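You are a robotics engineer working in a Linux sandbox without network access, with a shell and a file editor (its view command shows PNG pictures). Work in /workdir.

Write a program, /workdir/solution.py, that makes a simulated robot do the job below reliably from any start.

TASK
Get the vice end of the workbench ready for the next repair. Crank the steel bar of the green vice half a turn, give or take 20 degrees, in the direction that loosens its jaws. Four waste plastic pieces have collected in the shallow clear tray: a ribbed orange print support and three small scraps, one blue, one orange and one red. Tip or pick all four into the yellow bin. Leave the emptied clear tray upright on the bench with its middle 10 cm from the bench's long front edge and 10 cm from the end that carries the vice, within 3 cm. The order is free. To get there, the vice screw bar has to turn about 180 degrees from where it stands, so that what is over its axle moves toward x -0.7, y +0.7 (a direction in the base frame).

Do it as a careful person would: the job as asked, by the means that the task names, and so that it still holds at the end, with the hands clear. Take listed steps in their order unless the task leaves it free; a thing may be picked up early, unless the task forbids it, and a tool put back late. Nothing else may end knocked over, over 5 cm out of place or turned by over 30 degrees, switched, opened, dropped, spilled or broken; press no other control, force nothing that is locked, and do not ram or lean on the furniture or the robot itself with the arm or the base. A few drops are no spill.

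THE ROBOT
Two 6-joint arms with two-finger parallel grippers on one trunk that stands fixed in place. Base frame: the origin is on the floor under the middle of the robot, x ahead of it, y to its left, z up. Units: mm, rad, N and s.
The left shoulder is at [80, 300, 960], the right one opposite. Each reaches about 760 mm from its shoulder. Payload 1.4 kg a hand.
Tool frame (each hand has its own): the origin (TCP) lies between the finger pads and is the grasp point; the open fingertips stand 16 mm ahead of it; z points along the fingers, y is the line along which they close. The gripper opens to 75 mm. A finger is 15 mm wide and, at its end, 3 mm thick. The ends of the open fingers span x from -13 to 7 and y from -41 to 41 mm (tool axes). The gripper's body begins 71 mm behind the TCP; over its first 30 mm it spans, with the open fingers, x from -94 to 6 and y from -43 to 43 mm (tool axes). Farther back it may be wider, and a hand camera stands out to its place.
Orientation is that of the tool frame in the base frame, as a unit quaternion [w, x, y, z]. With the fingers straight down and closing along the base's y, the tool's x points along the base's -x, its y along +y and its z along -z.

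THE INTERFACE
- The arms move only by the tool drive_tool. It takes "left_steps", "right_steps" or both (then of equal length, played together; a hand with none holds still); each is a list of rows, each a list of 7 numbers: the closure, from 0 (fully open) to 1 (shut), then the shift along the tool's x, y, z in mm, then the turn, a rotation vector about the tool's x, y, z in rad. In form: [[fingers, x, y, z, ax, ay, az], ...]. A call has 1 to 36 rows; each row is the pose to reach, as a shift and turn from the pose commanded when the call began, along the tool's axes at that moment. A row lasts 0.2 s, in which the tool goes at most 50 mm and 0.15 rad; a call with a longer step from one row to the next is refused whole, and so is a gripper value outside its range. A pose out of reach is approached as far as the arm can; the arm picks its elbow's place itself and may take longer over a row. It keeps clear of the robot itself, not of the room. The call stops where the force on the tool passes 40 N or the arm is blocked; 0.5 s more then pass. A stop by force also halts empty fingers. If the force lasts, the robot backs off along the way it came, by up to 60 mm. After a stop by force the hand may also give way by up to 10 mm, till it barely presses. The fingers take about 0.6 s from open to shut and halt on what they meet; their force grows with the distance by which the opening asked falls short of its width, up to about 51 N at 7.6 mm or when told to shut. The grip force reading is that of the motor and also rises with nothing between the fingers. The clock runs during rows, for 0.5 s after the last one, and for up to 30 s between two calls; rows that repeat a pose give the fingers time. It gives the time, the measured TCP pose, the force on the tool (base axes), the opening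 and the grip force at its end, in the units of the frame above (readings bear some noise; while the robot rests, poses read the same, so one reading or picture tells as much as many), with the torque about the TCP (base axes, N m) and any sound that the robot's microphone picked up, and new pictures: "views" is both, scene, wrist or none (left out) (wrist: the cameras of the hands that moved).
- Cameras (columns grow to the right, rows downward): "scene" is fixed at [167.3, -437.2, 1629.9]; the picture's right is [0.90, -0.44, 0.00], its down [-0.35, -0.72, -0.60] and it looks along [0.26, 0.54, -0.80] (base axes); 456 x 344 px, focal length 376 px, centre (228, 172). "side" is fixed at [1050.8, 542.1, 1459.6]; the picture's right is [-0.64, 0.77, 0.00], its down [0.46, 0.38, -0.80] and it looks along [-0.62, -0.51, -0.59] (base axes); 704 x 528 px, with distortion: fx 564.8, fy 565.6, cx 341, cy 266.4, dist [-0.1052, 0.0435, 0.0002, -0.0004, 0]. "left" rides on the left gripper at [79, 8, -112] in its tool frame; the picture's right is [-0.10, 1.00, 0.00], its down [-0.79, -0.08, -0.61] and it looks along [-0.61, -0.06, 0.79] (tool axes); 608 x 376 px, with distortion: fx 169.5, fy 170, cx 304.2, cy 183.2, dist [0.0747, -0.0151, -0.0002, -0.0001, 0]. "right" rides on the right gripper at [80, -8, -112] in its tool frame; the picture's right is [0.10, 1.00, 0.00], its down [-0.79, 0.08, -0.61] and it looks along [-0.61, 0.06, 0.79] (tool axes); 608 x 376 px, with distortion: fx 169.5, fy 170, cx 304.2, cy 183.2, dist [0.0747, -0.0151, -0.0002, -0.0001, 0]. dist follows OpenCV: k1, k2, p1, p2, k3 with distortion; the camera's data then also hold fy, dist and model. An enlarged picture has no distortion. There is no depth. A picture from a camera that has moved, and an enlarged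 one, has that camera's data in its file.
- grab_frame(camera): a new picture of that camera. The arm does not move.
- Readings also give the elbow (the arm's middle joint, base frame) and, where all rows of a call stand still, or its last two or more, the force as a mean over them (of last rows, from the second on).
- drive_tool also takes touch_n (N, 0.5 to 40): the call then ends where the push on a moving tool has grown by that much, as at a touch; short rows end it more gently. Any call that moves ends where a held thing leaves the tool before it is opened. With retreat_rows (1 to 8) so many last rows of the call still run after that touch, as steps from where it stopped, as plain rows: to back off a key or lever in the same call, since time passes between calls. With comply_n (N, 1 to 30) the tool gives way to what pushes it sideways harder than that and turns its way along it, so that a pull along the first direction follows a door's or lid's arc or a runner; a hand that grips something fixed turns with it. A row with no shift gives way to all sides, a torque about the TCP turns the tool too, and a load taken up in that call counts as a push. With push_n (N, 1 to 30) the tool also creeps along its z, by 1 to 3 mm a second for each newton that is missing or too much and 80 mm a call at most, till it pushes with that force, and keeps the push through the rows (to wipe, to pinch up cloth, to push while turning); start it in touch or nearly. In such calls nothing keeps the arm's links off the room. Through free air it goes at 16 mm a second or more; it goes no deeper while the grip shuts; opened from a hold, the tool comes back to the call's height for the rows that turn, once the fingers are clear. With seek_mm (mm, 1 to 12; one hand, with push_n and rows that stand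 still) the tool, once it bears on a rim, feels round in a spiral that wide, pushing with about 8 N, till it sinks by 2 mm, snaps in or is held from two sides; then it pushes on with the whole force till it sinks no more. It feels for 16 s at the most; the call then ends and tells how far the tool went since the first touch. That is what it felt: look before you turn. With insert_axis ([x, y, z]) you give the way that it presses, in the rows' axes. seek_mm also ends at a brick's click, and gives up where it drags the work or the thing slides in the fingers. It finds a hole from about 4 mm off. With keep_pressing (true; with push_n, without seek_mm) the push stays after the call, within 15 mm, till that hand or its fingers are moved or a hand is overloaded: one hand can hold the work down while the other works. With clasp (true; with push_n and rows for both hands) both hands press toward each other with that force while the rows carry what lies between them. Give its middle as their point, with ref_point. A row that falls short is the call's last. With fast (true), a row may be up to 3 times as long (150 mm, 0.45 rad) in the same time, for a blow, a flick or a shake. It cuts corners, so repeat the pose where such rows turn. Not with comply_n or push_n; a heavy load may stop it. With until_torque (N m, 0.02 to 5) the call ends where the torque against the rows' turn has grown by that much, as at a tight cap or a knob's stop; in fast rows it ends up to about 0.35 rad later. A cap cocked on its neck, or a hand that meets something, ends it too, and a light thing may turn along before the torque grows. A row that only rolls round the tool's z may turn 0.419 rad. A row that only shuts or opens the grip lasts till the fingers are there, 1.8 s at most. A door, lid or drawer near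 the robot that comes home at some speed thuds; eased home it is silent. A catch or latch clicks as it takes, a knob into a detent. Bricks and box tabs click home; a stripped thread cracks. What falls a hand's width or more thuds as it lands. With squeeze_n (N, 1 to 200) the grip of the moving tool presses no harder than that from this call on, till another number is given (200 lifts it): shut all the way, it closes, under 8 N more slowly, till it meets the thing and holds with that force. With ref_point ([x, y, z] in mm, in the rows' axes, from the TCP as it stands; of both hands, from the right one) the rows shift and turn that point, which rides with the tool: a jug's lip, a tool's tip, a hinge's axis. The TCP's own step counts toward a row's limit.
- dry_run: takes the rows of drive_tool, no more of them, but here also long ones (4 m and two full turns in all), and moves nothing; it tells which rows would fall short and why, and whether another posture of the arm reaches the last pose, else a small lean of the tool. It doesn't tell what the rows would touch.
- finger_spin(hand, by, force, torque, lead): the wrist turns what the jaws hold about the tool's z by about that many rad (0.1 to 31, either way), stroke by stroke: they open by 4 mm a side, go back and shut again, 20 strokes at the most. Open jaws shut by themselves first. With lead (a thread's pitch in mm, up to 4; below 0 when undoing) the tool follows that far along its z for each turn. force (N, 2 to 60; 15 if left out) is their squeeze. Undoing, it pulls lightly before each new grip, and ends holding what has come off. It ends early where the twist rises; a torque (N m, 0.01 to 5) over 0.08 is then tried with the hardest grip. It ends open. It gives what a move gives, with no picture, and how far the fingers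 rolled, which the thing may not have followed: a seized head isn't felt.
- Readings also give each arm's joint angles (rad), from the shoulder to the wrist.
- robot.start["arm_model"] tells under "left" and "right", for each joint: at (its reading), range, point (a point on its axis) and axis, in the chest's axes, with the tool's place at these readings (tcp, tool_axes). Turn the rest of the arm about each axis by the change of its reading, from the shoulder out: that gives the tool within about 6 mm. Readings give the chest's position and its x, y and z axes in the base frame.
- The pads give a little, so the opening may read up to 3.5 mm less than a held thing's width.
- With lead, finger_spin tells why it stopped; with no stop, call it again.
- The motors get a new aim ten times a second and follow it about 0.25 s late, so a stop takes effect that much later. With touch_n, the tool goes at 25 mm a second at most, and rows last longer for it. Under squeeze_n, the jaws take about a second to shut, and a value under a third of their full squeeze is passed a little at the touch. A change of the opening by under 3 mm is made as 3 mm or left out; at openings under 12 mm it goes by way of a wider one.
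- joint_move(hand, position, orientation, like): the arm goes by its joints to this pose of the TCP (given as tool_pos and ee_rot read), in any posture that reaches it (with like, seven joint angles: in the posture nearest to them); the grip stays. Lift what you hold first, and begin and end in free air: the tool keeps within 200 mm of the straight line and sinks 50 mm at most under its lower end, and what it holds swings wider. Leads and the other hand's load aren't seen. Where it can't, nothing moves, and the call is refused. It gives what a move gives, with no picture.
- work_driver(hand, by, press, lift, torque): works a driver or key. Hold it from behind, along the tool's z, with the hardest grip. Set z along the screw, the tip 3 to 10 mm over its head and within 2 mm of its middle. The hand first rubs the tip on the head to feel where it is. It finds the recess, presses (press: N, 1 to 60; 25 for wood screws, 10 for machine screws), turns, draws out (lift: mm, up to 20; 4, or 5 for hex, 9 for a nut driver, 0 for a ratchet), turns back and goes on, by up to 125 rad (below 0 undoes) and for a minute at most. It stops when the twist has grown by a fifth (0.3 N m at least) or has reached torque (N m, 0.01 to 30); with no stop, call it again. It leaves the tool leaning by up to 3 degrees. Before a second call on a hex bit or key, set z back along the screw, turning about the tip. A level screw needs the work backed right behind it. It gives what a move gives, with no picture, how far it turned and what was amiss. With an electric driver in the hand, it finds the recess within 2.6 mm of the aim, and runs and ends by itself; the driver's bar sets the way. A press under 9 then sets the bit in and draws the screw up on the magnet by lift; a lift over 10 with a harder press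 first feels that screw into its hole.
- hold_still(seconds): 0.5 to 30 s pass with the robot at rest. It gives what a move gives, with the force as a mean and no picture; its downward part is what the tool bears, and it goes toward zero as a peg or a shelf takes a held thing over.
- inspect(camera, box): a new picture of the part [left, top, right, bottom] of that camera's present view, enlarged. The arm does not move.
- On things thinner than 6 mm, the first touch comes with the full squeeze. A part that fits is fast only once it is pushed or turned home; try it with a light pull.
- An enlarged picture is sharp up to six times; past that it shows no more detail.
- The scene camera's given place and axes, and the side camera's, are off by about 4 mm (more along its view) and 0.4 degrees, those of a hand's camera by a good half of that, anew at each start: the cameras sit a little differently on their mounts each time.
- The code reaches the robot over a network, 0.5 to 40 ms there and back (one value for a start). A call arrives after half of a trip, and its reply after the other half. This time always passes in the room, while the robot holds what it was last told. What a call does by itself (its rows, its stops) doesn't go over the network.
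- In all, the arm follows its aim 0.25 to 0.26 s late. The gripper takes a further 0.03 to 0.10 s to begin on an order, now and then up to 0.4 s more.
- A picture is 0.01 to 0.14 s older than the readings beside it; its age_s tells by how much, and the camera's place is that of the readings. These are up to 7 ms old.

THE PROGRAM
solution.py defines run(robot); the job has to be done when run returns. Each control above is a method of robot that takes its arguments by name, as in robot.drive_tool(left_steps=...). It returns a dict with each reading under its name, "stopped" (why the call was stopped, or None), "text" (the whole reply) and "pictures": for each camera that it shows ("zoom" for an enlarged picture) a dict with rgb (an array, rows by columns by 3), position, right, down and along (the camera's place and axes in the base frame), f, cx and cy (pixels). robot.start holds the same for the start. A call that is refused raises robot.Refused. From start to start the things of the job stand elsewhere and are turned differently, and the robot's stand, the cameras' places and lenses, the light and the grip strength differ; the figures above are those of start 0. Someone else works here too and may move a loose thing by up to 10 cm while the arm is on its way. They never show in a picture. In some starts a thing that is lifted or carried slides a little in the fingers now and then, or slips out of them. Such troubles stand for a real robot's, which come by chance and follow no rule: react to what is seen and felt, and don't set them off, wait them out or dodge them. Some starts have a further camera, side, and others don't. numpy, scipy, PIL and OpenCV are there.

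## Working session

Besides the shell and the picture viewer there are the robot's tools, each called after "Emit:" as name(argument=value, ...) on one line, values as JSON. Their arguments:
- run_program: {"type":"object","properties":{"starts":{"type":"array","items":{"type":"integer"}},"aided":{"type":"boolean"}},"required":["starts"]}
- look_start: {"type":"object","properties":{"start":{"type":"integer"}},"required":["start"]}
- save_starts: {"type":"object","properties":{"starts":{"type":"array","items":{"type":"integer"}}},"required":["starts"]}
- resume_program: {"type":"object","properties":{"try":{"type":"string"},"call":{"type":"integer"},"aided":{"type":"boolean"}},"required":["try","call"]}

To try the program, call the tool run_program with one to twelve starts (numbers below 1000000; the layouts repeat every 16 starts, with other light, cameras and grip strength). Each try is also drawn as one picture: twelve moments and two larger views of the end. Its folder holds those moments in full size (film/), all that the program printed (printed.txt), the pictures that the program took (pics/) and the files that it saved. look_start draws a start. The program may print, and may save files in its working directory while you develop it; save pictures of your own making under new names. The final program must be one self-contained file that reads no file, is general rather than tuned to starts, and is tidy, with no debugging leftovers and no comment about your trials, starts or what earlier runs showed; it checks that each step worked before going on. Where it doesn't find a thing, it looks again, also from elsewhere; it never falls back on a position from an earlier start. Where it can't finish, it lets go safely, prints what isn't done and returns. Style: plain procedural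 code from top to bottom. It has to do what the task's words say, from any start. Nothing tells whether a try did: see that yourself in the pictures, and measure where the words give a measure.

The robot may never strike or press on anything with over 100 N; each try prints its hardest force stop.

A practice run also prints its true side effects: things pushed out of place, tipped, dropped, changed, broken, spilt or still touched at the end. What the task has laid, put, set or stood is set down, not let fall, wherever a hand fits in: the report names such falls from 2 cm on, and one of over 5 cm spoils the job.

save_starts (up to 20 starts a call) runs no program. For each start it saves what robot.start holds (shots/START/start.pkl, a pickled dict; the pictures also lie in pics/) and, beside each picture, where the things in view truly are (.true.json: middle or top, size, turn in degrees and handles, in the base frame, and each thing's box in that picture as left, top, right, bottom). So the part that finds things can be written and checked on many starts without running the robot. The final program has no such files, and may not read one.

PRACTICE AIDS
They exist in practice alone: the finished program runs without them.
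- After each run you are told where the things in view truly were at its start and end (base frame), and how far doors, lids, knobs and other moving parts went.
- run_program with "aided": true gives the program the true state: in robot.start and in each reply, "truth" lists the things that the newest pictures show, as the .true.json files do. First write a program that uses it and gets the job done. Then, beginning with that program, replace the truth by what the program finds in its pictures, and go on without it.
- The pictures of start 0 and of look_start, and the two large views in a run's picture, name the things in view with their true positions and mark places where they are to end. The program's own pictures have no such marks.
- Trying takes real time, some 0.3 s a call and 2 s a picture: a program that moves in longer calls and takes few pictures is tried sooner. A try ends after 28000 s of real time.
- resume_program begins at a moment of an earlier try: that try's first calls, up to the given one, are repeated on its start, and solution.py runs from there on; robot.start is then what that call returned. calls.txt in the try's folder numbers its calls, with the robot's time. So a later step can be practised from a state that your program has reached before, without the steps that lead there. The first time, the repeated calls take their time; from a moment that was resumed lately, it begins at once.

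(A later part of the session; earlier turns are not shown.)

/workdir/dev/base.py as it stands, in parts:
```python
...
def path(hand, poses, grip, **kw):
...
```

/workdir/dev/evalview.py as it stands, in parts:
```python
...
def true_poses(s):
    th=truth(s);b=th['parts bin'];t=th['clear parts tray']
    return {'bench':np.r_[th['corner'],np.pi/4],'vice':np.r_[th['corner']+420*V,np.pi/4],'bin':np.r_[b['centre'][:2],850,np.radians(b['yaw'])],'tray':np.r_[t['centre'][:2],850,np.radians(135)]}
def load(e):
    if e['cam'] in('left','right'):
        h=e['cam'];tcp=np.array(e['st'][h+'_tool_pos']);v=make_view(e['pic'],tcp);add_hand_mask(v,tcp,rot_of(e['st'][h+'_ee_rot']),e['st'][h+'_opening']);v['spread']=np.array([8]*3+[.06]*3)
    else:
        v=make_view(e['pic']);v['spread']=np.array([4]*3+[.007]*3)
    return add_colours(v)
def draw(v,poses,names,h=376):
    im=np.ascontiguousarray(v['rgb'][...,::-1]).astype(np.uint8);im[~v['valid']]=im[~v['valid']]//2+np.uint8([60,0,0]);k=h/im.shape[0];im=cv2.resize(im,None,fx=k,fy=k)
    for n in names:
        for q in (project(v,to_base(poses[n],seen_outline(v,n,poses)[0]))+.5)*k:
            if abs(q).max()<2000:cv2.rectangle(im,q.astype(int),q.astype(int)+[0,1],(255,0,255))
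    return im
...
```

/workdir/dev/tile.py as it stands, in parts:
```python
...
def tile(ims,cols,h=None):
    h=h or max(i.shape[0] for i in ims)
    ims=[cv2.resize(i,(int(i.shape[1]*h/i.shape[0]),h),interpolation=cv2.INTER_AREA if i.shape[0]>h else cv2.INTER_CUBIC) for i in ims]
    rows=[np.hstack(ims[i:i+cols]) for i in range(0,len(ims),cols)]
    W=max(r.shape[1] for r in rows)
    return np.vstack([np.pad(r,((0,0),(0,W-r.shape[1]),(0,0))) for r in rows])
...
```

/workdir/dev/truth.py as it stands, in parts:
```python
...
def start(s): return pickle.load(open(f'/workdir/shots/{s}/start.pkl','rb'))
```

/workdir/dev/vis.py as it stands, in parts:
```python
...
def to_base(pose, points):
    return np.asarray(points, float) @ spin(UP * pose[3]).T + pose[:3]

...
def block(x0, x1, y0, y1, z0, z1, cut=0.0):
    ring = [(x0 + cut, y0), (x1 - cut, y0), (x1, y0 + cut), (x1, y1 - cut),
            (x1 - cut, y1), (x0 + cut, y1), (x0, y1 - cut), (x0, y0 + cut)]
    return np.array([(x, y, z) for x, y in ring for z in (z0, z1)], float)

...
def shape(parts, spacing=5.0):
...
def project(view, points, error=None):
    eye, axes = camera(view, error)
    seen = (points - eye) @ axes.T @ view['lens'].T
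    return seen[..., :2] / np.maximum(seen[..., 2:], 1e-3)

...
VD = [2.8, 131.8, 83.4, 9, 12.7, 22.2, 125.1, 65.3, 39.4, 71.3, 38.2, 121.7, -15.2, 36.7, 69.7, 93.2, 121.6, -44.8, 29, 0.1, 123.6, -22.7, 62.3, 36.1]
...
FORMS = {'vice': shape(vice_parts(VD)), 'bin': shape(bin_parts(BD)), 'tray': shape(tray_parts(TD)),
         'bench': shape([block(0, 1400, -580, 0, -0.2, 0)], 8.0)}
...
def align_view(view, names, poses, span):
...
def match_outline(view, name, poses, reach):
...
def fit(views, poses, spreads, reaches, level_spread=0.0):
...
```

```bash
cd /workdir; cat dev/base.py dev/kin.py dev/truth.py dev/evalview.py dev/tile.py; cat solution.py | tail -80
```

```text
import numpy as np, pickle, cv2
from scipy.spatial.transform import Rotation as Rot
S = {}
LOG = []
def rot_of(q):
    return Rot.from_quat([q[1], q[2], q[3], q[0]]).as_matrix()

def pose(hand):
    st = S['st']
    return np.array(st[hand + '_tool_pos'], float), rot_of(st[hand + '_ee_rot'])

def aim(yaw, pitch=0.0, roll=0.0):
    return Rot.from_euler('ZY', [yaw, -pitch], degrees=True).as_matrix() @ np.diag([-1.0, 1.0, -1.0]) @ Rot.from_euler('z', roll, degrees=True).as_matrix()

def move(hand, p, R, grip=0.0, step=35, **kw):
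    p0, R0 = pose(hand)
    d = R0.T @ (np.array(p, float) - p0)
    w = Rot.from_matrix(R0.T @ R).as_rotvec()
    n = int(max(1, np.ceil(np.linalg.norm(d) / step), np.ceil(np.linalg.norm(w) / 0.12)))
    rows = [[grip, *(d * (i + 1) / n), *(w * (i + 1) / n)] for i in range(n)]
    rows = [[float(x) for x in r] for r in rows + [rows[-1]]]
    r = S['robot'].drive_tool(**{hand + '_steps': rows}, **kw)
    S['st'] = r
    p1, R1 = pose(hand)
    note(hand, 'to', np.round(p), 'err', np.round(p1 - p, 1), np.round(np.degrees(Rot.from_matrix(R1 @ R.T).as_rotvec()), 1), r['stopped'], r[hand + '_contact_force'], r[hand + '_opening'], [v for k, v in r.items() if 'reach' in k])
    return r

def proj(pic, P):
    d = np.atleast_2d(P) - pic['position']
    x = d @ pic['right'] / (d @ pic['along']); y = d @ pic['down'] / (d @ pic['along'])
    if 'dist' in pic:
        k = pic['dist']; r2 = x * x + y * y
        s = 1 + k[0] * r2 + k[1] * r2 ** 2 + k[4] * r2 ** 3
        x, y = x * s + 2 * k[2] * x * y + k[3] * (r2 + 2 * x * x), y * s + k[2] * (r2 + 2 * y * y) + 2 * k[3] * x * y
    return np.stack([pic['cx'] + pic['f'] * x, pic['cy'] + pic.get('fy', pic['f']) * y], -1)

def snap(cam, tag, box=None):
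    r = S['robot'].grab_frame(camera=cam) if box is None else S['robot'].inspect(camera=cam, box=[int(b) for b in box])
    pic = r['pictures'][cam if box is None else 'zoom']
    LOG.append(dict(tag=tag, cam=cam, box=box, pic=pic, st={k: v for k, v in S['st'].items() if k != 'pictures'}))
    return pic

def note(*a):
    with open('notes.txt', 'a') as f:
        print(*a, file=f)
U = np.array([1, 1, 0]) / 2 ** .5; V = np.array([1, -1, 0]) / 2 ** .5; Z = np.array([0, 0, 1.])
def path(hand, poses, grip, **kw):
    p0, R0 = pose(hand)
    rows = [[float(x) for x in [grip, *(R0.T @ (p - p0)), *Rot.from_matrix(R0.T @ R).as_rotvec()]] for p, R in poses]
    r = S['robot'].drive_tool(**{hand + '_steps': rows + [rows[-1]]}, **kw)
    S['st'] = r
    p, R = poses[-1]; p1, R1 = pose(hand)
    note(hand, 'path', np.round(p), 'err', np.round(p1 - p, 1), np.round(np.degrees(Rot.from_matrix(R1 @ R.T).as_rotvec()), 1), r['stopped'], r[hand + '_contact_force'], r[hand + '_torque'], r[hand + '_opening'], [v for k, v in r.items() if 'reach' in k])
    return r
import numpy as np, pickle
from scipy.spatial.transform import Rotation as Rot
st=pickle.load(open('/workdir/shots/0/start.pkl','rb'))
M=st['arm_model']
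IDX=[0,1,3,4,5,6]
def rodr(a,t):
    K=np.array([[0,-a[2],a[1]],[a[2],0,-a[0]],[-a[1],a[0],0]])
    return np.eye(3)+np.sin(t)*K+(1-np.cos(t))*K@K
def fk(hand,q):
    m=M[hand];R=np.eye(3);t=np.array([0,0,960.]);ax=[];pt=[]
    for i,j in enumerate(IDX):
        a=np.array(m['axis'][j]);a=a/np.linalg.norm(a);p=np.array(m['point'][j])
        ax.append(R@a);pt.append(R@p+t)
        Rj=rodr(a,q[i]-m['at'][j]);t=t+R@(p-Rj@p);R=R@Rj
    return R@np.array(m['tcp'])+t,R@np.array(m['tool_axes']).T,np.array(ax),np.array(pt)
def ik(hand,p,R,q0=None):
    m=M[hand];lim=np.array([m['range'][j] for j in IDX])
    q=np.array([m['at'][j] for j in IDX]) if q0 is None else np.array(q0)
    for it in range(100):
        P,Q,ax,pt=fk(hand,q)
        e=np.r_[(p-P)/200,Rot.from_matrix(R@Q.T).as_rotvec()]
        if np.linalg.norm(e)<1e-4:break
        J=np.vstack([np.cross(ax,P-pt).T/200,ax.T])
        dq=np.linalg.solve(J.T@J+1e-4*np.eye(6),J.T@e)
        q=q+dq*min(1,0.3/np.abs(dq).max())
    return q,min((q-lim[:,0]).min(),(lim[:,1]-q).min()) if np.linalg.norm(e)<1e-3 else -9
def down(yaw,pitch=0):
    return Rot.from_euler('z',yaw).as_matrix()@Rot.from_euler('y',-pitch).as_matrix()@np.diag([-1.,1,-1])
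if __name__=='__main__':
    np.set_printoptions(precision=2,suppress=True,linewidth=150)
    print('min pitch deg needed; rows z, cols x')
    xs=range(300,760,50);print('    ',list(xs))
    for z in range(870,1200,30):
        row=[]
        for x in xs:
            for pd in range(-20,90,2):
                q,mg=ik('left',np.array([x,300,z]),down(0,np.radians(pd)))
                if mg>0.04:break
            row.append(pd)
        print(z,row)
import json,pickle,numpy as np
U=np.array([1,1,0])/2**.5;V=np.array([1,-1,0])/2**.5;Z=np.array([0,0,1.])
def truth(s):
    th={}
    for ss in (s%16,s%16+16):
      for c in ['scene','left','right','side']:
        for t in json.load(open(f'/workdir/shots/{ss}/pics/000_{c}.true.json'))['things']:
            n=t['name']
            if n=='failed print scrap': n={14:'blue',16:'orange',18:'red',20:'other'}[int(t['size'][1])]
            th[n]=t
    tray=np.array(th['clear parts tray']['centre']);C=tray-75*U-220*V;C[2]=850
    th['corner']=C
    return th
def start(s): return pickle.load(open(f'/workdir/shots/{s}/start.pkl','rb'))
import sys,glob;sys.path.insert(0,'dev')
from truth import *
from vis import *
from tile import tile
from base import rot_of
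np.set_printoptions(precision=1,suppress=True,linewidth=170)
def true_poses(s):
    th=truth(s);b=th['parts bin'];t=th['clear parts tray']
    return {'bench':np.r_[th['corner'],np.pi/4],'vice':np.r_[th['corner']+420*V,np.pi/4],'bin':np.r_[b['centre'][:2],850,np.radians(b['yaw'])],'tray':np.r_[t['centre'][:2],850,np.radians(135)]}
def load(e):
    if e['cam'] in('left','right'):
        h=e['cam'];tcp=np.array(e['st'][h+'_tool_pos']);v=make_view(e['pic'],tcp);add_hand_mask(v,tcp,rot_of(e['st'][h+'_ee_rot']),e['st'][h+'_opening']);v['spread']=np.array([8]*3+[.06]*3)
    else:
        v=make_view(e['pic']);v['spread']=np.array([4]*3+[.007]*3)
    return add_colours(v)
def draw(v,poses,names,h=376):
    im=np.ascontiguousarray(v['rgb'][...,::-1]).astype(np.uint8);im[~v['valid']]=im[~v['valid']]//2+np.uint8([60,0,0]);k=h/im.shape[0];im=cv2.resize(im,None,fx=k,fy=k)
    for n in names:
        for q in (project(v,to_base(poses[n],seen_outline(v,n,poses)[0]))+.5)*k:
            if abs(q).max()<2000:cv2.rectangle(im,q.astype(int),q.astype(int)+[0,1],(255,0,255))
    return im
def diff(p,q,per=2*np.pi):
    d=p-q;d[3]=np.degrees((d[3]+per/2)%per-per/2);return d
if __name__=='__main__':
  import time
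  for s in range(32):
    st=start(s);tp=true_poses(s);out=[];t0=time.time()
    v=load({'cam':'scene','pic':st['pictures']['scene']});poses={}
    for n,mid in(('bin',60),('vice',60)):
        c=[search(v,n,{},on_level(v,b,850+mid)-mid*UP,80,8,np.radians(range(0,360,12))) for b in largest_blob(v,n)[:2]]
        sc,poses[n]=max(c,key=lambda c:c[0]);out.append(round(sc,2))
    poses,q=fit([v],poses,{'bin':(20,.2),'vice':(20,.2)},(14,8,4,3),20)
    print(s,*out,diff(poses['bin'],tp['bin']),diff(poses['vice'],tp['vice']),[(int(a),int(b)) for a,b in q.values()],'%.1fs'%(time.time()-t0))
import sys,cv2,numpy as np
def tile(ims,cols,h=None):
    h=h or max(i.shape[0] for i in ims)
    ims=[cv2.resize(i,(int(i.shape[1]*h/i.shape[0]),h),interpolation=cv2.INTER_AREA if i.shape[0]>h else cv2.INTER_CUBIC) for i in ims]
    rows=[np.hstack(ims[i:i+cols]) for i in range(0,len(ims),cols)]
    W=max(r.shape[1] for r in rows)
    return np.vstack([np.pad(r,((0,0),(0,W-r.shape[1]),(0,0))) for r in rows])
if __name__=='__main__':
    cols=int(sys.argv[1]); h=int(sys.argv[2])
    cv2.imwrite('/workdir/dev/t.png',tile([cv2.imread(f) for f in sys.argv[3:]],cols,h))
import numpy as np, pickle, cv2
from scipy.spatial.transform import Rotation as Rot
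S = {}
LOG = []
def rot_of(q):
    return Rot.from_quat([q[1], q[2], q[3], q[0]]).as_matrix()

def pose(hand):
    st = S['st']
    return np.array(st[hand + '_tool_pos'], float), rot_of(st[hand + '_ee_rot'])

def aim(yaw, pitch=0.0, roll=0.0):
    return Rot.from_euler('ZY', [yaw, -pitch], degrees=True).as_matrix() @ np.diag([-1.0, 1.0, -1.0]) @ Rot.from_euler('z', roll, degrees=True).as_matrix()

def move(hand, p, R, grip=0.0, step=35, **kw):
    p0, R0 = pose(hand)
    d = R0.T @ (np.array(p, float) - p0)
    w = Rot.from_matrix(R0.T @ R).as_rotvec()
    n = int(max(1, np.ceil(np.linalg.norm(d) / step), np.ceil(np.linalg.norm(w) / 0.12)))
    rows = [[grip, *(d * (i + 1) / n), *(w * (i + 1) / n)] for i in range(n)]
    rows = [[float(x) for x in r] for r in rows + [rows[-1]]]
    r = S['robot'].drive_tool(**{hand + '_steps': rows}, **kw)
    S['st'] = r
    p1, R1 = pose(hand)
    note(hand, 'to', np.round(p), 'err', np.round(p1 - p, 1), np.round(np.degrees(Rot.from_matrix(R1 @ R.T).as_rotvec()), 1), r['stopped'], r[hand + '_contact_force'], r[hand + '_opening'], [v for k, v in r.items() if 'reach' in k])
    return r

def proj(pic, P):
    d = np.atleast_2d(P) - pic['position']
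    x = d @ pic['right'] / (d @ pic['along']); y = d @ pic['down'] / (d @ pic['along'])
    if 'dist' in pic:
        k = pic['dist']; r2 = x * x + y * y
        s = 1 + k[0] * r2 + k[1] * r2 ** 2 + k[4] * r2 ** 3
        x, y = x * s + 2 * k[2] * x * y + k[3] * (r2 + 2 * x * x), y * s + k[2] * (r2 + 2 * y * y) + 2 * k[3] * x * y
    return np.stack([pic['cx'] + pic['f'] * x, pic['cy'] + pic.get('fy', pic['f']) * y], -1)

def snap(cam, tag, box=None):
    r = S['robot'].grab_frame(camera=cam) if box is None else S['robot'].inspect(camera=cam, box=[int(b) for b in box])
    pic = r['pictures'][cam if box is None else 'zoom']
    LOG.append(dict(tag=tag, cam=cam, box=box, pic=pic, st={k: v for k, v in S['st'].items() if k != 'pictures'}))
    return pic

def note(*a):
    with open('notes.txt', 'a') as f:
        print(*a, file=f)
U = np.array([1, 1, 0]) / 2 ** .5; V = np.array([1, -1, 0]) / 2 ** .5; Z = np.array([0, 0, 1.])
def path(hand, poses, grip, **kw):
    p0, R0 = pose(hand)
    rows = [[float(x) for x in [grip, *(R0.T @ (p - p0)), *Rot.from_matrix(R0.T @ R).as_rotvec()]] for p, R in poses]
    r = S['robot'].drive_tool(**{hand + '_steps': rows + [rows[-1]]}, **kw)
    S['st'] = r
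    p, R = poses[-1]; p1, R1 = pose(hand)
    note(hand, 'path', np.round(p), 'err', np.round(p1 - p, 1), np.round(np.degrees(Rot.from_matrix(R1 @ R.T).as_rotvec()), 1), r['stopped'], r[hand + '_contact_force'], r[hand + '_torque'], r[hand + '_opening'], [v for k, v in r.items() if 'reach' in k])
    return r

def run(robot):
    S['robot'] = robot; S['st'] = robot.start
    T = robot.start['truth']
    get = lambda n: np.array([t for t in T if t['name'] == n][0]['centre'])
    tray = get('clear parts tray'); tray[2] = 850; C = tray - 75 * U - 220 * V; H = C - 65 * U + 420 * V + 46 * Z; B = get('parts bin')
    move('left', [260, 330, 960], aim(8, 0), grip=1)
    move('left', [223, 463, 1000], aim(45, 5), grip=1)
    move('right', [290, -340, 960], aim(-8, 0), grip=1)
    move('right', [223, -463, 1000], aim(-45, 5), grip=1)
    snap('scene', 'parked')
    move('left', [280, 300, 1060], aim(0, 20), grip=1)
    move('left', C + [0, 20, 260], aim(0, 28), grip=1)
    snap('left', 'survey'); snap('left', 'survey', [144, 0, 464, 198])
    move('left', tray - 70 * V + 170 * Z, aim(-40, 26), grip=0.5)
    snap('left', 'hover'); snap('left', 'hover', [164, 0, 444, 174])
    d = B - [60, 300, B[2]]; yaw = np.degrees(np.arctan2(d[1], d[0]))
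    move('left', B - d / np.linalg.norm(d) * 110 + 150 * Z, aim(yaw, 26), grip=0.8)
    snap('left', 'bin')
    move('left', [280, 300, 1060], aim(0, 20), grip=1)
    move('right', [300, -360, 1030], aim(0, 20), grip=0.4)
    for k, (du, dv, dz, yaw, pit, roll) in enumerate([(-90, 0, 110, 40, 45, 0), (-90, -60, 16, 38, 78, 90), (-45, -60, 7, 38, 78, 90)]):
        for i in range(2):
            move('right', H + du * U + dv * V + dz * Z, aim(yaw, pit, roll), grip=0.4)
        snap('right', 'v%d' % k, [134, 20, 474, 230])
    pickle.dump((LOG, T), open('log.pkl', 'wb'))
```

```bash
cd /workdir; cat dev/show.py dev/vdim.py dev/truepose.py | head -120; python dev/show.py runs/006_start33 3 330 0 1 2 3 4 5 6 7 8 2>&1 | tail -3; cat shots/0/pics/000_scene.true.json | head -c 3500
```

```text
import sys,pickle,cv2
sys.path.insert(0,'/workdir/dev')
from tile import tile
L,T=pickle.load(open(sys.argv[1]+'/log.pkl','rb'))
idx=[int(i) for i in sys.argv[4:]] or range(len(L))
print([(i,L[i]['tag']) for i in idx])
cv2.imwrite('/workdir/dev/t.png',tile([L[i]['pic']['rgb'][...,::-1] for i in idx],int(sys.argv[2]),int(sys.argv[3])))
import sys;sys.path.insert(0,'dev')
from truth import *
from vis import *
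from tile import tile
np.set_printoptions(precision=1,suppress=True,linewidth=170)
def green(v):
    r,g,b=v['rgb'].transpose(2,0,1);return np.clip(np.minimum(g-r,2*(g-b))/(g+40)/.2,0,1)
def parts(d):
    return [block(d[0],d[1],-d[2],d[2],0,d[3],d[4]),slab([(d[5],10),(d[6],10),(d[6],d[7]),(d[5],d[7])],d[8]),slab([(d[5],50),(d[9],d[7]),(d[10],d[11]),(d[5],d[11])],d[8]),
      block(d[12],d[13],-d[14],d[14],d[15],d[16]),slab([(d[17],d[18]),(d[19],d[18]),(d[19],d[20]),(d[21],d[20]),(d[17],d[22])],d[23])]
d0=np.array([0,128,80,12,12, 15,122,68,37,70,42,120, -26,34,66,95,125, -50,24,-5,122,-34,65,37.])
views=[]
for run,s in(('runs/005_start13',13),('runs/005_start6',6)):
    L,T=pickle.load(open(run+'/log.pkl','rb'));th=truth(s)
    for i in(19,21):views.append((make_view(L[i]['pic']),np.r_[th['corner']+420*V-0*U,np.pi/4],True))
    for i in(1,3,5,7):views.append((make_view(L[i]['pic'],L[i]['st']['right_tool_pos']),np.r_[th['corner']+420*V,np.pi/4],False))
for s in range(32):
    st=start(s);th=truth(s)
    for c in('scene','side'):views.append((make_view(st['pictures'][c]),np.r_[th['corner']+420*V,np.pi/4],False))
d=d0.copy()
def locate(P,pts):
    out=[]
    for p in pts:
        best=None
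        for k,c in enumerate(P):
            A=c[:,None];B=c[None]-A;t=np.clip(((p-A)*B).sum(-1)/((B*B).sum(-1)+1e-9),0,1);e=np.linalg.norm(A+t[...,None]*B-p,axis=-1);i,j=np.unravel_index(e.argmin(),e.shape)
            if best is None or e[i,j]<best[0]:best=(e[i,j],k,i,j,t[i,j])
        out.append(best[1:])
    return out
for it,w in enumerate((24,16,10,7,5,4,4)):
    P=parts(d);F=shape(P);loc=locate(P,F['points']);idx={tuple(p):n for n,p in enumerate(F['points'])}
    def pts_of(d):
        Q=parts(d);return np.array([Q[k][i]*(1-t)+Q[k][j]*t for k,i,j,t in loc])
    dP=np.array([pts_of(d+np.eye(len(d))[i])-pts_of(d) for i in range(len(d))])
    H=np.eye(len(d))/25;g=(d0-d)/25
    for vi,(v,pose,_) in enumerate(views):
        G=green(v);wrist=np.linalg.norm(v['pivot']-v['eye0'])>1
        for rep in range(3):
            eye=camera(v)[0];p,o=outline(F,to_local(pose,eye));n=[idx[tuple(q)] for q in p]
            uv=project(v,to_base(pose,p));nn=project(v,to_base(pose,p+o))-uv;sc=np.linalg.norm(nn,axis=1);nn/=sc[:,None]
            off=np.linspace(-w,w,49)[None]*sc[:,None];pr=sample(G,uv[:,None]+off[...,None]*nn[:,None],np.nan)
            cum=np.cumsum(pr-.5,1);k=np.nan_to_num(cum,nan=-99).argmax(1);ok=np.isfinite(cum[:,-1])&(k>2)&(k<45)
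            if ok.sum()<30:break
            tg=uv+(off[np.arange(len(k)),k]+sc*w/48)[:,None]*nn
            sig=np.array([8]*3+[.07]*3) if wrist else np.array([4]*3+[.007]*3)
            f=lambda e,q=p:(((project(v,to_base(pose,q),e)-tg)*nn).sum(1)/np.maximum(sc,1)/2)[ok]
            r=least_squares(lambda x:np.r_[f(x*sig),x],v['error']/sig,loss='cauchy',diff_step=None);v['error']=r.x*sig
        else:
            r0=f(v['error']);W=1/(1+r0**2);Jd=np.array([f(v['error'],p+dP[i][n])-r0 for i in range(len(d))]).T
            Je=np.array([(f(v['error']+np.eye(6)[i]*sig*.01)-r0)*100 for i in range(6)]).T
            A=Je.T@(W[:,None]*Je)+np.eye(6);B=Je.T@(W[:,None]*Jd);H+=Jd.T@(W[:,None]*Jd)-B.T@np.linalg.solve(A,B)
            g+=-Jd.T@(W*r0)+B.T@np.linalg.solve(A,Je.T@(W*r0)+v['error']/sig)
    if it>1:d=d+np.linalg.solve(H,g)
    print(d)
ims=[]
for v,pose,_ in views[:9]:
    im=np.ascontiguousarray(v['rgb'][...,::-1]).astype(np.uint8);k=376/im.shape[0];im=cv2.resize(im,None,fx=k,fy=k)
    p,o=outline(shape(parts(d),2),to_local(pose,camera(v)[0]))
    bar=[[-65,y,46] for y in range(-85,86,5)]+[[0,y,0] for y in range(-200,400,10)]
    for q in (project(v,to_base(pose,np.vstack([p,bar])))+.5)*k:
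        if abs(q).max()<2000:cv2.circle(im,q.astype(int),0,(255,0,255))
    ims.append(im);print(v['error'][:3],np.degrees(v['error'][3:]))
cv2.imwrite('dev/t.png',tile(ims,3,376))
import sys,pickle,cv2,numpy as np
sys.path.insert(0,'/workdir/dev')
from base import proj,rot_of
from scipy.spatial.transform import Rotation as Rot
from scipy.optimize import least_squares
from scipy.ndimage import map_coordinates
np.set_printoptions(precision=1,suppress=True,linewidth=160)
U=np.array([1,1,0])/2**.5;V=np.array([1,-1,0])/2**.5;Z=np.array([0,0,1.])
def turned(pic,c,x):
    R=Rot.from_rotvec(x[:3]).as_matrix();p=dict(pic)
    for k in('right','down','along'):p[k]=R@pic[k]
    p['position']=c+R@(pic['position']-c)+x[3:];return p
def boxpts(t):
    a=np.radians(t['yaw']);ax=np.array([[np.cos(a),np.sin(a),0],[-np.sin(a),np.cos(a),0],[0,0,1]])
    return np.array(t['centre'])+np.array([[i,j,k] for i in(-.5,.5) for j in(-.5,.5) for k in(-.5,.5)])*t['size']@ax
def cen(uv):
    m=cv2.moments(cv2.convexHull(uv.astype(np.float32)));return np.array([m['m10'],m['m01']])/m['m00']-.5
def fit(e,T):
    pic=e['pic'];tcp=np.array(e['st']['left_tool_pos'])
    tray=np.array([t for t in T if t['name']=='clear parts tray'][0]['centre'])
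    C=tray-75*U-220*V;C[2]=850
    P={}
    for t in T:
        if t['name']=='failed print scrap' and t['size'][1]<19:P[{14:'blue',16:'orange',18:'red'}[int(t['size'][1])]]=t
    hsv=cv2.cvtColor(cv2.GaussianBlur(pic['rgb'],(0,0),.7),cv2.COLOR_RGB2HSV_FULL).astype(float);h=hsv[...,0]*360/256;s=hsv[...,1]/255
    M={'blue':(h>200)&(h<250)&(s>.4),'red':((h<9)|(h>340))&(s>.55),'orange':(h>9)&(h<31)&(s>.58)}
    obs={}
    for k,t in P.items():
        n,lab,stt,cc=cv2.connectedComponentsWithStats((M[k]&(hsv[...,2]>30)).astype(np.uint8))
        uv=proj(pic,boxpts(t));A=cv2.contourArea(cv2.convexHull(uv.astype(np.float32)));c=cen(uv)
        ok=[i for i in range(1,n) if .6*A<stt[i,4]<1.7*A and np.linalg.norm(cc[i]-c)<pic['f']*.15]
        if ok:obs[k]=cc[min(ok,key=lambda i:np.linalg.norm(cc[i]-c))]
    if len(obs)<3:return None
    res=lambda x:np.concatenate([cen(proj(turned(pic,tcp,x),boxpts(P[k])))-o for k,o in obs.items()])
    x=least_squares(lambda x:np.r_[res(x),x[3:]/10,x[:3]*10],np.zeros(6),x_scale=[.01]*3+[1]*3,diff_step=None,jac=lambda x:num(lambda x:np.r_[res(x),x[3:]/10,x[:3]*10],x)).x
    g=cv2.GaussianBlur(np.log(pic['rgb'][...,0].astype(np.float32)+20),(0,0),.7)
    E=np.array([C+V*d for d in range(5,330,6)]+[C+U*d for d in range(5,500,8)]);D=np.array([V]*len(range(5,330,6))+[U]*len(range(5,500,8)));N=np.where((D==V).all(1)[:,None],U,V)
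    for w in(12,5,3):
        q=turned(pic,tcp,x);uv=proj(q,E)-.5;t=proj(q,E+D)-.5-uv;n=np.c_[-t[:,1],t[:,0]];n/=np.linalg.norm(n,axis=1)[:,None];n*=np.sign(((proj(q,E+N)-.5-uv)*n).sum(1))[:,None]
        ok=(uv[:,0]>w)&(uv[:,0]<608-w)&(uv[:,1]>w)&(uv[:,1]<370-w)&((E-q['position'])@q['along']>50)
        o=np.arange(-w,w+.01,.25);pts=uv[:,None]+o[None,:,None]*n[:,None]
        pr=map_coordinates(g,[pts[...,1],pts[...,0]],order=1,mode='nearest');d=np.gradient(pr,axis=1)
        ok&=d.max(1)>.03;tg=uv+o[d.argmax(1)][:,None]*n
        f=lambda x:np.r_[res(x)*2,((proj(turned(pic,tcp,x),E)-.5-tg)*n).sum(1)[ok]*.5,x[3:]/30]
        r=least_squares(f,x,loss='soft_l1',f_scale=.7,x_scale=[.01]*3+[1]*3,jac=lambda x:num(f,x));x=r.x
    return x,ok.sum(),np.abs(res(x)).max(),np.median(np.abs(r.fun[6:-3]))
def num(f,x):
    h=[1e-3]*3+[.2]*3
    return np.array([(f(x+np.eye(6)[i]*h[i])-f(x-np.eye(6)[i]*h[i]))/2/h[i] for i in range(6)]).T
if __name__=='__main__':
[(0, 'parked'), (1, 'survey'), (2, 'survey'), (3, 'hover'), (4, 'hover'), (5, 'bin'), (6, 'v0'), (7, 'v1'), (8, 'v2')]
{"time_s": 0.0, "things": [{"name": "vice screw bar", "centre": [527.0, -195.0, 896.0], "handles": [[525.0, -196.0, 896.0]], "moves": "turns", "axis": [-0.71, -0.71, 0.0], "pivot": [538.0, -183.0, 896.0], "now": -0.0, "shut_open": [0.0, 200.0], "box": [288, 229, 313, 239]}, {"name": "failed print scrap", "centre": [521.0, 40.0, 860.0], "size": [20.0, 14.0, 12.0], "yaw": 135.0, "tilt": 0, "foot_top_z": [854.0, 866.0], "box": [264, 170, 273, 178]}, {"name": "parts bin", "centre": [640.0, 303.0, 912.0], "size": [150.0, 235.0, 125.0], "yaw": -50.0, "tilt": 0, "foot_top_z": [850.0, 975.0], "handles": [[552.0, 229.0, 915.0]], "box": [221, 38, 300, 131]}, {"name": "failed print scrap", "centre": [479.0, 83.0, 860.0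], "size": [20.0, 16.0, 12.0], "yaw": 135.0, "tilt": 0, "foot_top_z": [854.0, 866.0], "box": [241, 164, 250, 172]}, {"name": "snapped print support", "centre": [449.0, 53.0, 862.0], "size": [40.0, 18.0, 16.0], "yaw": 135.0, "tilt": 0, "foot_top_z": [854.0, 870.0], "box": [232, 174, 249, 187]}, {"name": "failed print scrap", "centre": [490.0, 9.0, 860.0], "size": [20.0, 18.0, 12.0], "yaw": 135.0, "tilt": 0, "foot_top_z": [854.0, 866.0], "box": [259, 183, 268, 192]}, {"name": "clear parts tray", "centre": [484.0, 46.0, 862.0], "size": [150.0, 110.0, 24.0], "yaw": 135.0, "tilt": 0, "foot_top_z": [850.0, 874.0], "box": [221, 153, 288, 203]}, {"name": "bench light switch", "centre": [388.0, 235.0, 780.0], "handles": [[385.0, 237.0, 781.0]], "moves": "turns", "axis": [0.71, 0.71, 0.0], "pivot": [389.0, 233.0, 780.0], "now": 12.0, "shut_open": [-12.0, 12.0]}, {"name": "vice jaw", "centre": [580.0, -142.0, 920.0], "moves": "slides", "axis": [-0.71, -0.71, 0.0], "now": -0.0, "shut_open": [0.0, 80.0], "box": [302, 168, 374, 236]}, {"name": "printed gear", "centre": [707.0, 177.0, 854.0], "size": [42.0, 42.0, 8.0], "yaw": 135.0, "tilt": 0, "foot_top_z": [850.0, 858.0], "box": [293, 113, 308, 126]}, {"name": "felt applicator", "centre": [693.0, 85.0, 872.0], "size": [45.0, 30.0, 45.0], "yaw": 145.0, "tilt": 0, "foot_top_z": [850.0, 895.0], "box": [306, 129, 324, 148]}, {"name": "failed print scrap", "centre": [782.0, -311.0, 860.0], "size": [20.0, 20.0, 12.0], "yaw": -150.0, "tilt": 0, "foot_top_z": [854.0, 866.0], "box": [443, 240, 453, 248]}, {"name": "small bolt", "centre": [788.0, 263.0, 854.0], "size": [18.0, 7.0, 7.0], "yaw": -25.0, "tilt": 0, "foot_top_z": [850.0, 857.0]}, {"name": "scrap tray", "centre": [806.0, -311.0, 870.0], "size": [80.0, 80.0, 40.0], "yaw": 135.0, "tilt":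 0, "foot_top_z": [850.0, 890.0], "box": [435, 217, 456, 260]}, {"name": "spray bottle", "centre": [820.0, -184.0, 985.0], "size": [111.0, 58.0, 270.0], "yaw": -135.0, "tilt": 0, "foot_top_z": [850.0, 1120.0], "box": [406, 135, 456, 218]}]}
```

View /workdir/dev/t.png

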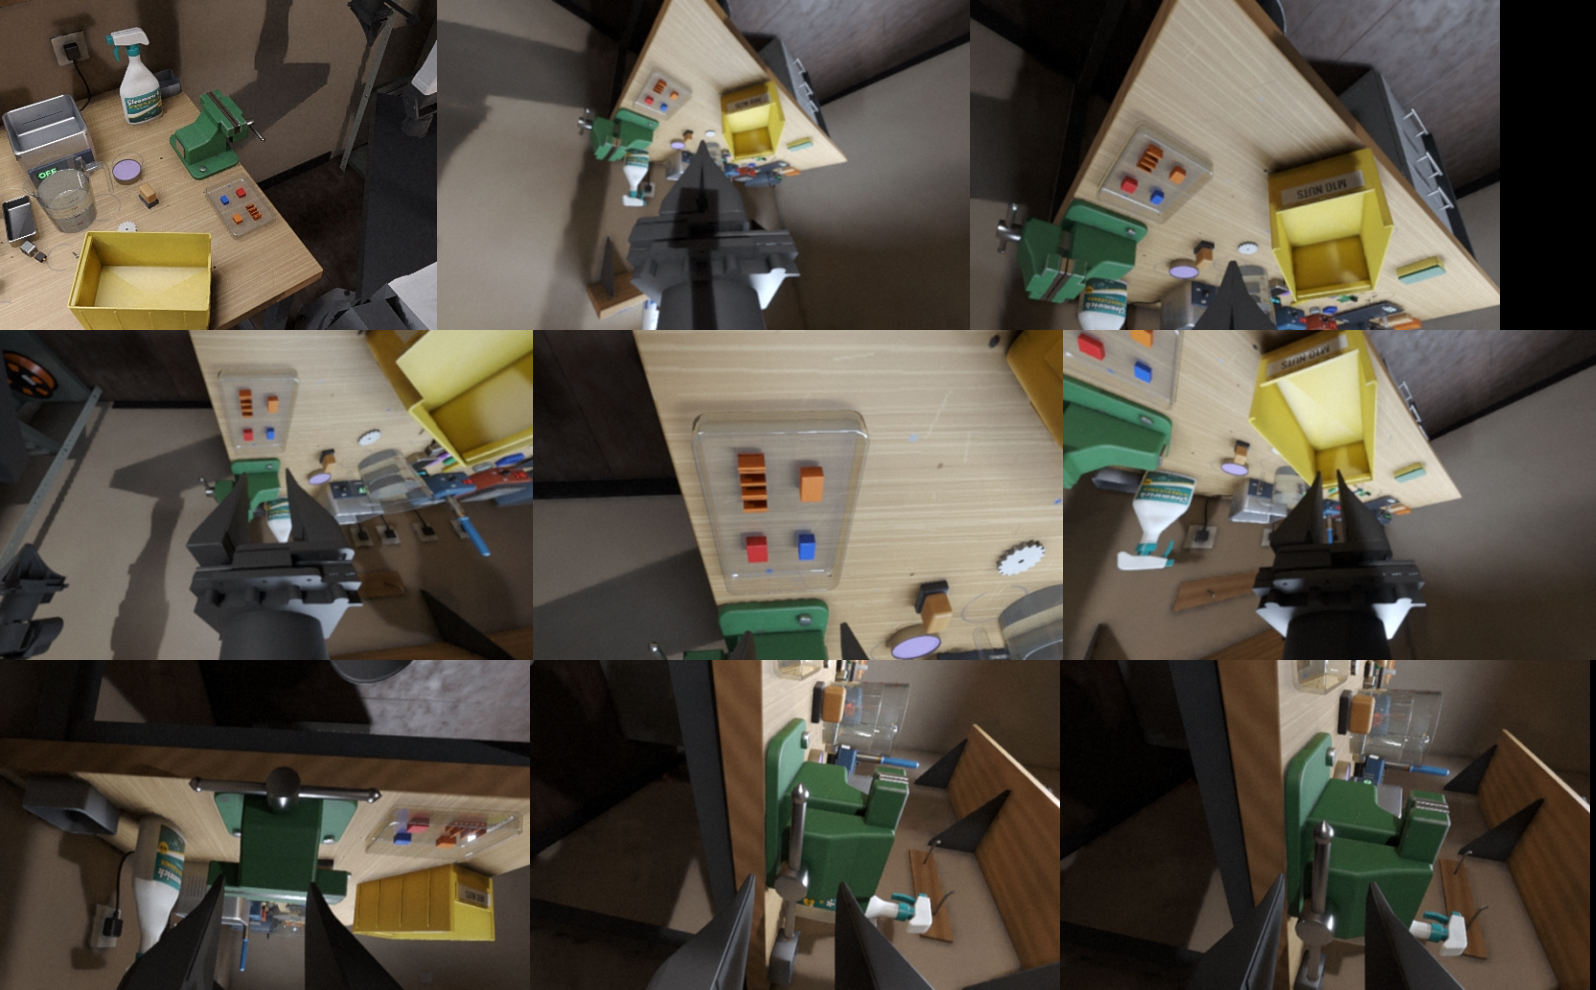

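```bash
cd /workdir; cat > dev/binshow.py <<'E'
import sys;sys.path.insert(0,'dev')
from evalview import *
ims=[]
for s in range(16):
    st=start(s);tp=true_poses(s)
    v=load({'cam':'side','pic':st['pictures']['side']})
    uv=project(v,to_base(tp['bin'],block(-85,85,-127,127,0,135)))
    a=np.clip(uv.min(0),0,None).astype(int);b=uv.max(0).astype(int)
    c=v['rgb'][a[1]:b[1],a[0]:b[0],::-1].astype(np.uint8)
    if min(c.shape[:2])>90: ims.append(c)
cv2.imwrite('dev/t.png',tile(ims[:12],4,300))
E
python dev/binshow.py
```

```text
(no output)
```

View /workdir/dev/t.png

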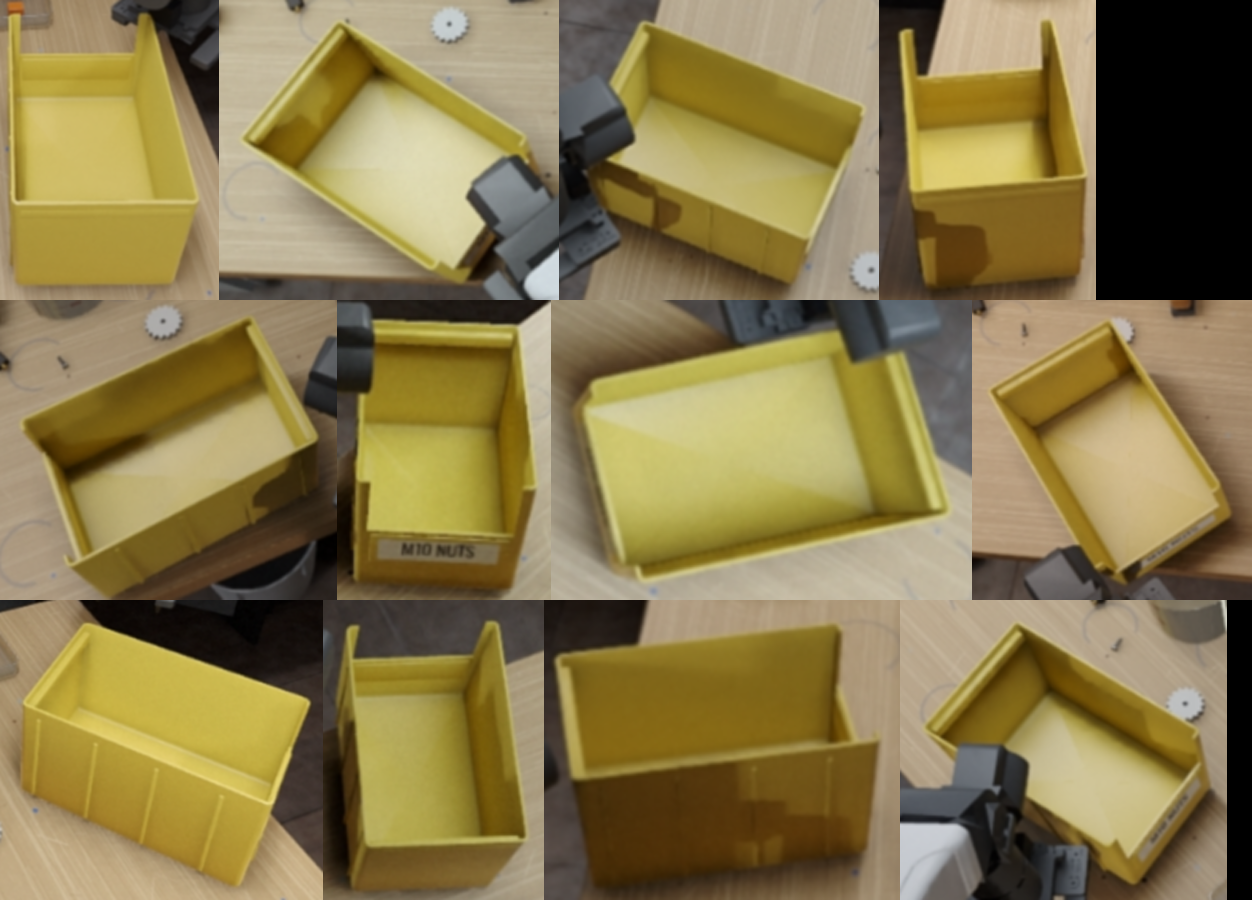

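```bash
cd /workdir; cat > dev/dimfit.py <<'E'
import sys;sys.path.insert(0,'dev')
from evalview import *
import vis
def bparts(d):
    w,yb,yf,yt,h,f,wb=d
    side=lambda a,b,a2,b2:np.array([(x,y,z) for x in(a,b) for y,z in((yf,f),(yt,h),(yb,h))]+[(x,y,0) for x in(a2,b2) for y in(yf,yb)],float)
    return [block(-wb,wb,yf,yb,0,f),side(-w,-w+4,-wb,-wb+4),side(w-4,w,wb-4,wb),block(-w,w,yb-4,yb,f,h)]
B0=np.array([75,117.5,-117.5,-105,125,66,75.])
V0=np.array(VD)
PAR={'bin':(bparts,B0),'vice':(vice_parts,V0)}
def locate(P,pts):
    out=[]
    for p in pts:
        best=None
        for k,c in enumerate(P):
            A=c[:,None];B=c[None]-A;t=np.clip(((p-A)*B).sum(-1)/((B*B).sum(-1)+1e-9),0,1);e=np.linalg.norm(A+t[...,None]*B-p,axis=-1);i,j=np.unravel_index(e.argmin(),e.shape)
            if best is None or e[i,j]<best[0]-1e-6:best=(e[i,j],k,i,j,t[i,j])
        out.append(best[1:])
    return out
views=[]
for s in range(32):
    st=start(s);tp=true_poses(s)
    for c in('scene','side'):views.append((load({'cam':c,'pic':st['pictures'][c]}),tp,False))
for run in sorted(glob.glob('runs/006_*')):
    s=int(run.split('start')[1]);L,T=pickle.load(open(run+'/log.pkl','rb'));tp=true_poses(s)
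    views.append((load(L[0]),tp,False))
    for i in(2,):
        v=load(L[i]);align_view(v,['bench','bin','vice'],tp,.1);views.append((v,tp,True))
D={n:PAR[n][1].copy() for n in PAR}
names=['bench','bin','vice']
for it,reach in enumerate((16,10,7,5,4,4,3,3)):
    loc={};dP={};idx={}
    for n in PAR:
        P=PAR[n][0](D[n]);vis.FORMS[n]=shape(P);L_=locate(P,vis.FORMS[n]['points']);idx[n]={tuple(p):k for k,p in enumerate(vis.FORMS[n]['points'])}
        def pts_of(d):
            Q=PAR[n][0](d);return np.array([Q[k][i]*(1-t)+Q[k][j]*t for k,i,j,t in L_])
        dP[n]=np.array([pts_of(D[n]+e)-pts_of(D[n]) for e in np.eye(len(D[n]))])
    nb=len(D['bin']);d=np.r_[D['bin'],D['vice']];d0=np.r_[B0,V0];H=np.eye(len(d))/16;g=(d0-d)/16;rms=[]
    for v,tp,wrist in views:
        _,q=fit([v],tp,{n:(0,0) for n in names},(reach,)) if it<2 else (0,0)
        M={n:match_outline(v,n,tp,reach) for n in names}
        def f(e,dn=None,k=None):
            out=[]
            for n in names:
                p,found,nor,_=M[n]
                if n==dn and len(p):p=p+dP[n][k][[idx[n][tuple(a)] for a in p]]
                out.append(((project(v,to_base(tp[n],p),e)-found)*nor).sum(1))
            return np.concatenate(out)
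        sig=v['spread']
        for rep in range(3):
            r0=f(v['error']);W=.1/(1+(r0/max(1,reach/5))**2);Je=np.array([(f(v['error']+np.eye(6)[i]*sig*.01)-r0)*100 for i in range(6)]).T
            A=Je.T@(W[:,None]*Je)+np.eye(6);v['error']=v['error']-sig*np.linalg.solve(A,Je.T@(W*r0)+v['error']/sig)
        r0=f(v['error']);rms.append(np.median(abs(r0)) if len(r0) else 0)
        Jd=np.array([f(v['error'],n,k)-r0 for n in('bin','vice') for k in range(len(D[n]))]).T
        B=Je.T@(W[:,None]*Jd);H+=Jd.T@(W[:,None]*Jd)-B.T@np.linalg.solve(A,B);g+=-Jd.T@(W*r0)+B.T@np.linalg.solve(A,Je.T@(W*r0)+v['error']/sig)
    if it>0:d=d+1.3*np.linalg.solve(H,g)
    D['bin'],D['vice']=d[:nb],d[nb:];print(reach,np.mean(rms).round(2),D['bin'],D['vice'])
E=np.array([v['error'] for v,_,w in views if not w]);print(E.mean(0)*[1,1,1,57,57,57],E.std(0)*[1,1,1,57,57,57])
print(np.mean([(v['error'][:3]@v['axes0'][2]) for v,_,w in views if not w]))
for v,_,w in views:
    if w:print(v['error']*[1,1,1,57,57,57])
cv2.imwrite('dev/t.png',tile([draw(v,tp,names,480) for v,tp,w in views if w][:4],2))
E
time python dev/dimfit.py
```

```text
16 1.02 [  75.   117.5 -117.5 -105.   125.    66.    75. ] [  2.8 131.8  83.4   9.   12.7  22.2 125.1  65.3  39.4  71.3  38.2 121.7 -15.2  36.7  69.7  93.2 121.6 -44.8  29.    0.1 123.6 -22.7  62.3  36.1]
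10 0.96 [  73.   114.3 -114.7 -113.8  125.    69.6   70.9] [  1.6 128.7  84.4  13.   12.8  20.1 121.5  68.8  38.8  67.7  44.4 118.5 -17.4  33.7  70.7  96.8 123.8 -48.1  30.9  -1.5 125.9 -24.1  63.9  35.9]
7 0.46 [  72.9  114.4 -114.2 -116.4  125.4   69.7   70.9] [  1.4 129.   84.4  12.9  12.9  19.7 121.7  68.8  39.   65.7  42.7 125.1 -17.3  33.7  70.8  96.9 123.7 -48.4  29.9  -1.3 125.8 -24.3  64.3  35.6]
5 0.42 [  72.8  114.4 -113.8 -116.6  125.5   70.    71. ] [  1.3 129.   84.4  13.   12.8  19.8 121.7  68.6  39.   65.3  43.6 123.8 -17.4  33.7  70.9  97.1 123.8 -48.4  29.8  -1.3 125.8 -24.5  64.3  35.7]
4 0.4 [  72.7  114.3 -113.5 -116.7  125.5   70.    71. ] [  1.3 129.   84.4  12.9  12.8  19.9 121.8  68.6  39.   65.3  44.1 123.8 -17.4  33.7  70.9  97.1 123.8 -48.4  29.8  -1.4 125.7 -24.5  64.2  35.7]
4 0.39 [  72.7  114.3 -113.4 -116.8  125.5   70.    71. ] [  1.2 129.   84.4  13.   12.8  19.9 121.8  68.5  39.1  65.4  44.2 123.7 -17.4  33.7  70.9  97.2 123.8 -48.4  29.8  -1.4 125.7 -24.5  64.3  35.7]
3 0.38 [  72.7  114.2 -113.3 -116.8  125.5   70.    71. ] [  1.2 129.   84.4  12.9  12.8  19.7 121.8  68.5  39.   65.5  44.3 123.7 -17.4  33.8  70.9  97.2 123.8 -48.4  29.8  -1.5 125.7 -24.6  64.2  35.7]
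3 0.38 [  72.7  114.2 -113.2 -116.8  125.5   70.    71. ] [  1.2 129.   84.4  12.9  12.8  19.6 121.9  68.5  39.   65.6  44.3 123.7 -17.4  33.8  70.9  97.2 123.7 -48.5  29.8  -1.4 125.7 -24.6  64.3  35.7]
[ 0.4 -0.4  0.6  0.   0.  -0.1] [1.7 2.1 2.5 0.2 0.2 0.2]
-0.8636111115368181
[ 0.2 -4.6  5.7 -0.1 -4.3  1.1]
[-3.8  1.3 -2.6  0.8 -0.9  1.5]
[-2.4  3.5 -1.5  1.4  1.1  0.8]
[ -3.2 -12.9   5.1  -1.7  -2.5   0. ]
[-8.3 -0.7  5.2 -0.  -1.4  1.8]
[-4.1 -4.9  2.3 -0.7 -2.9  2.3]
[-2.3 -3.8  2.1 -1.6 -1.1  0.6]
[ -0.5 -10.2   3.2  -2.2  -2.8   1.4]
[-3.1 -0.6 -6.1 -1.   1.4  1.7]
[ 0.9  1.8 -4.3  1.   2.9  0.3]
real	0m24.003s
user	0m23.198s
sys	0m1.070s
```

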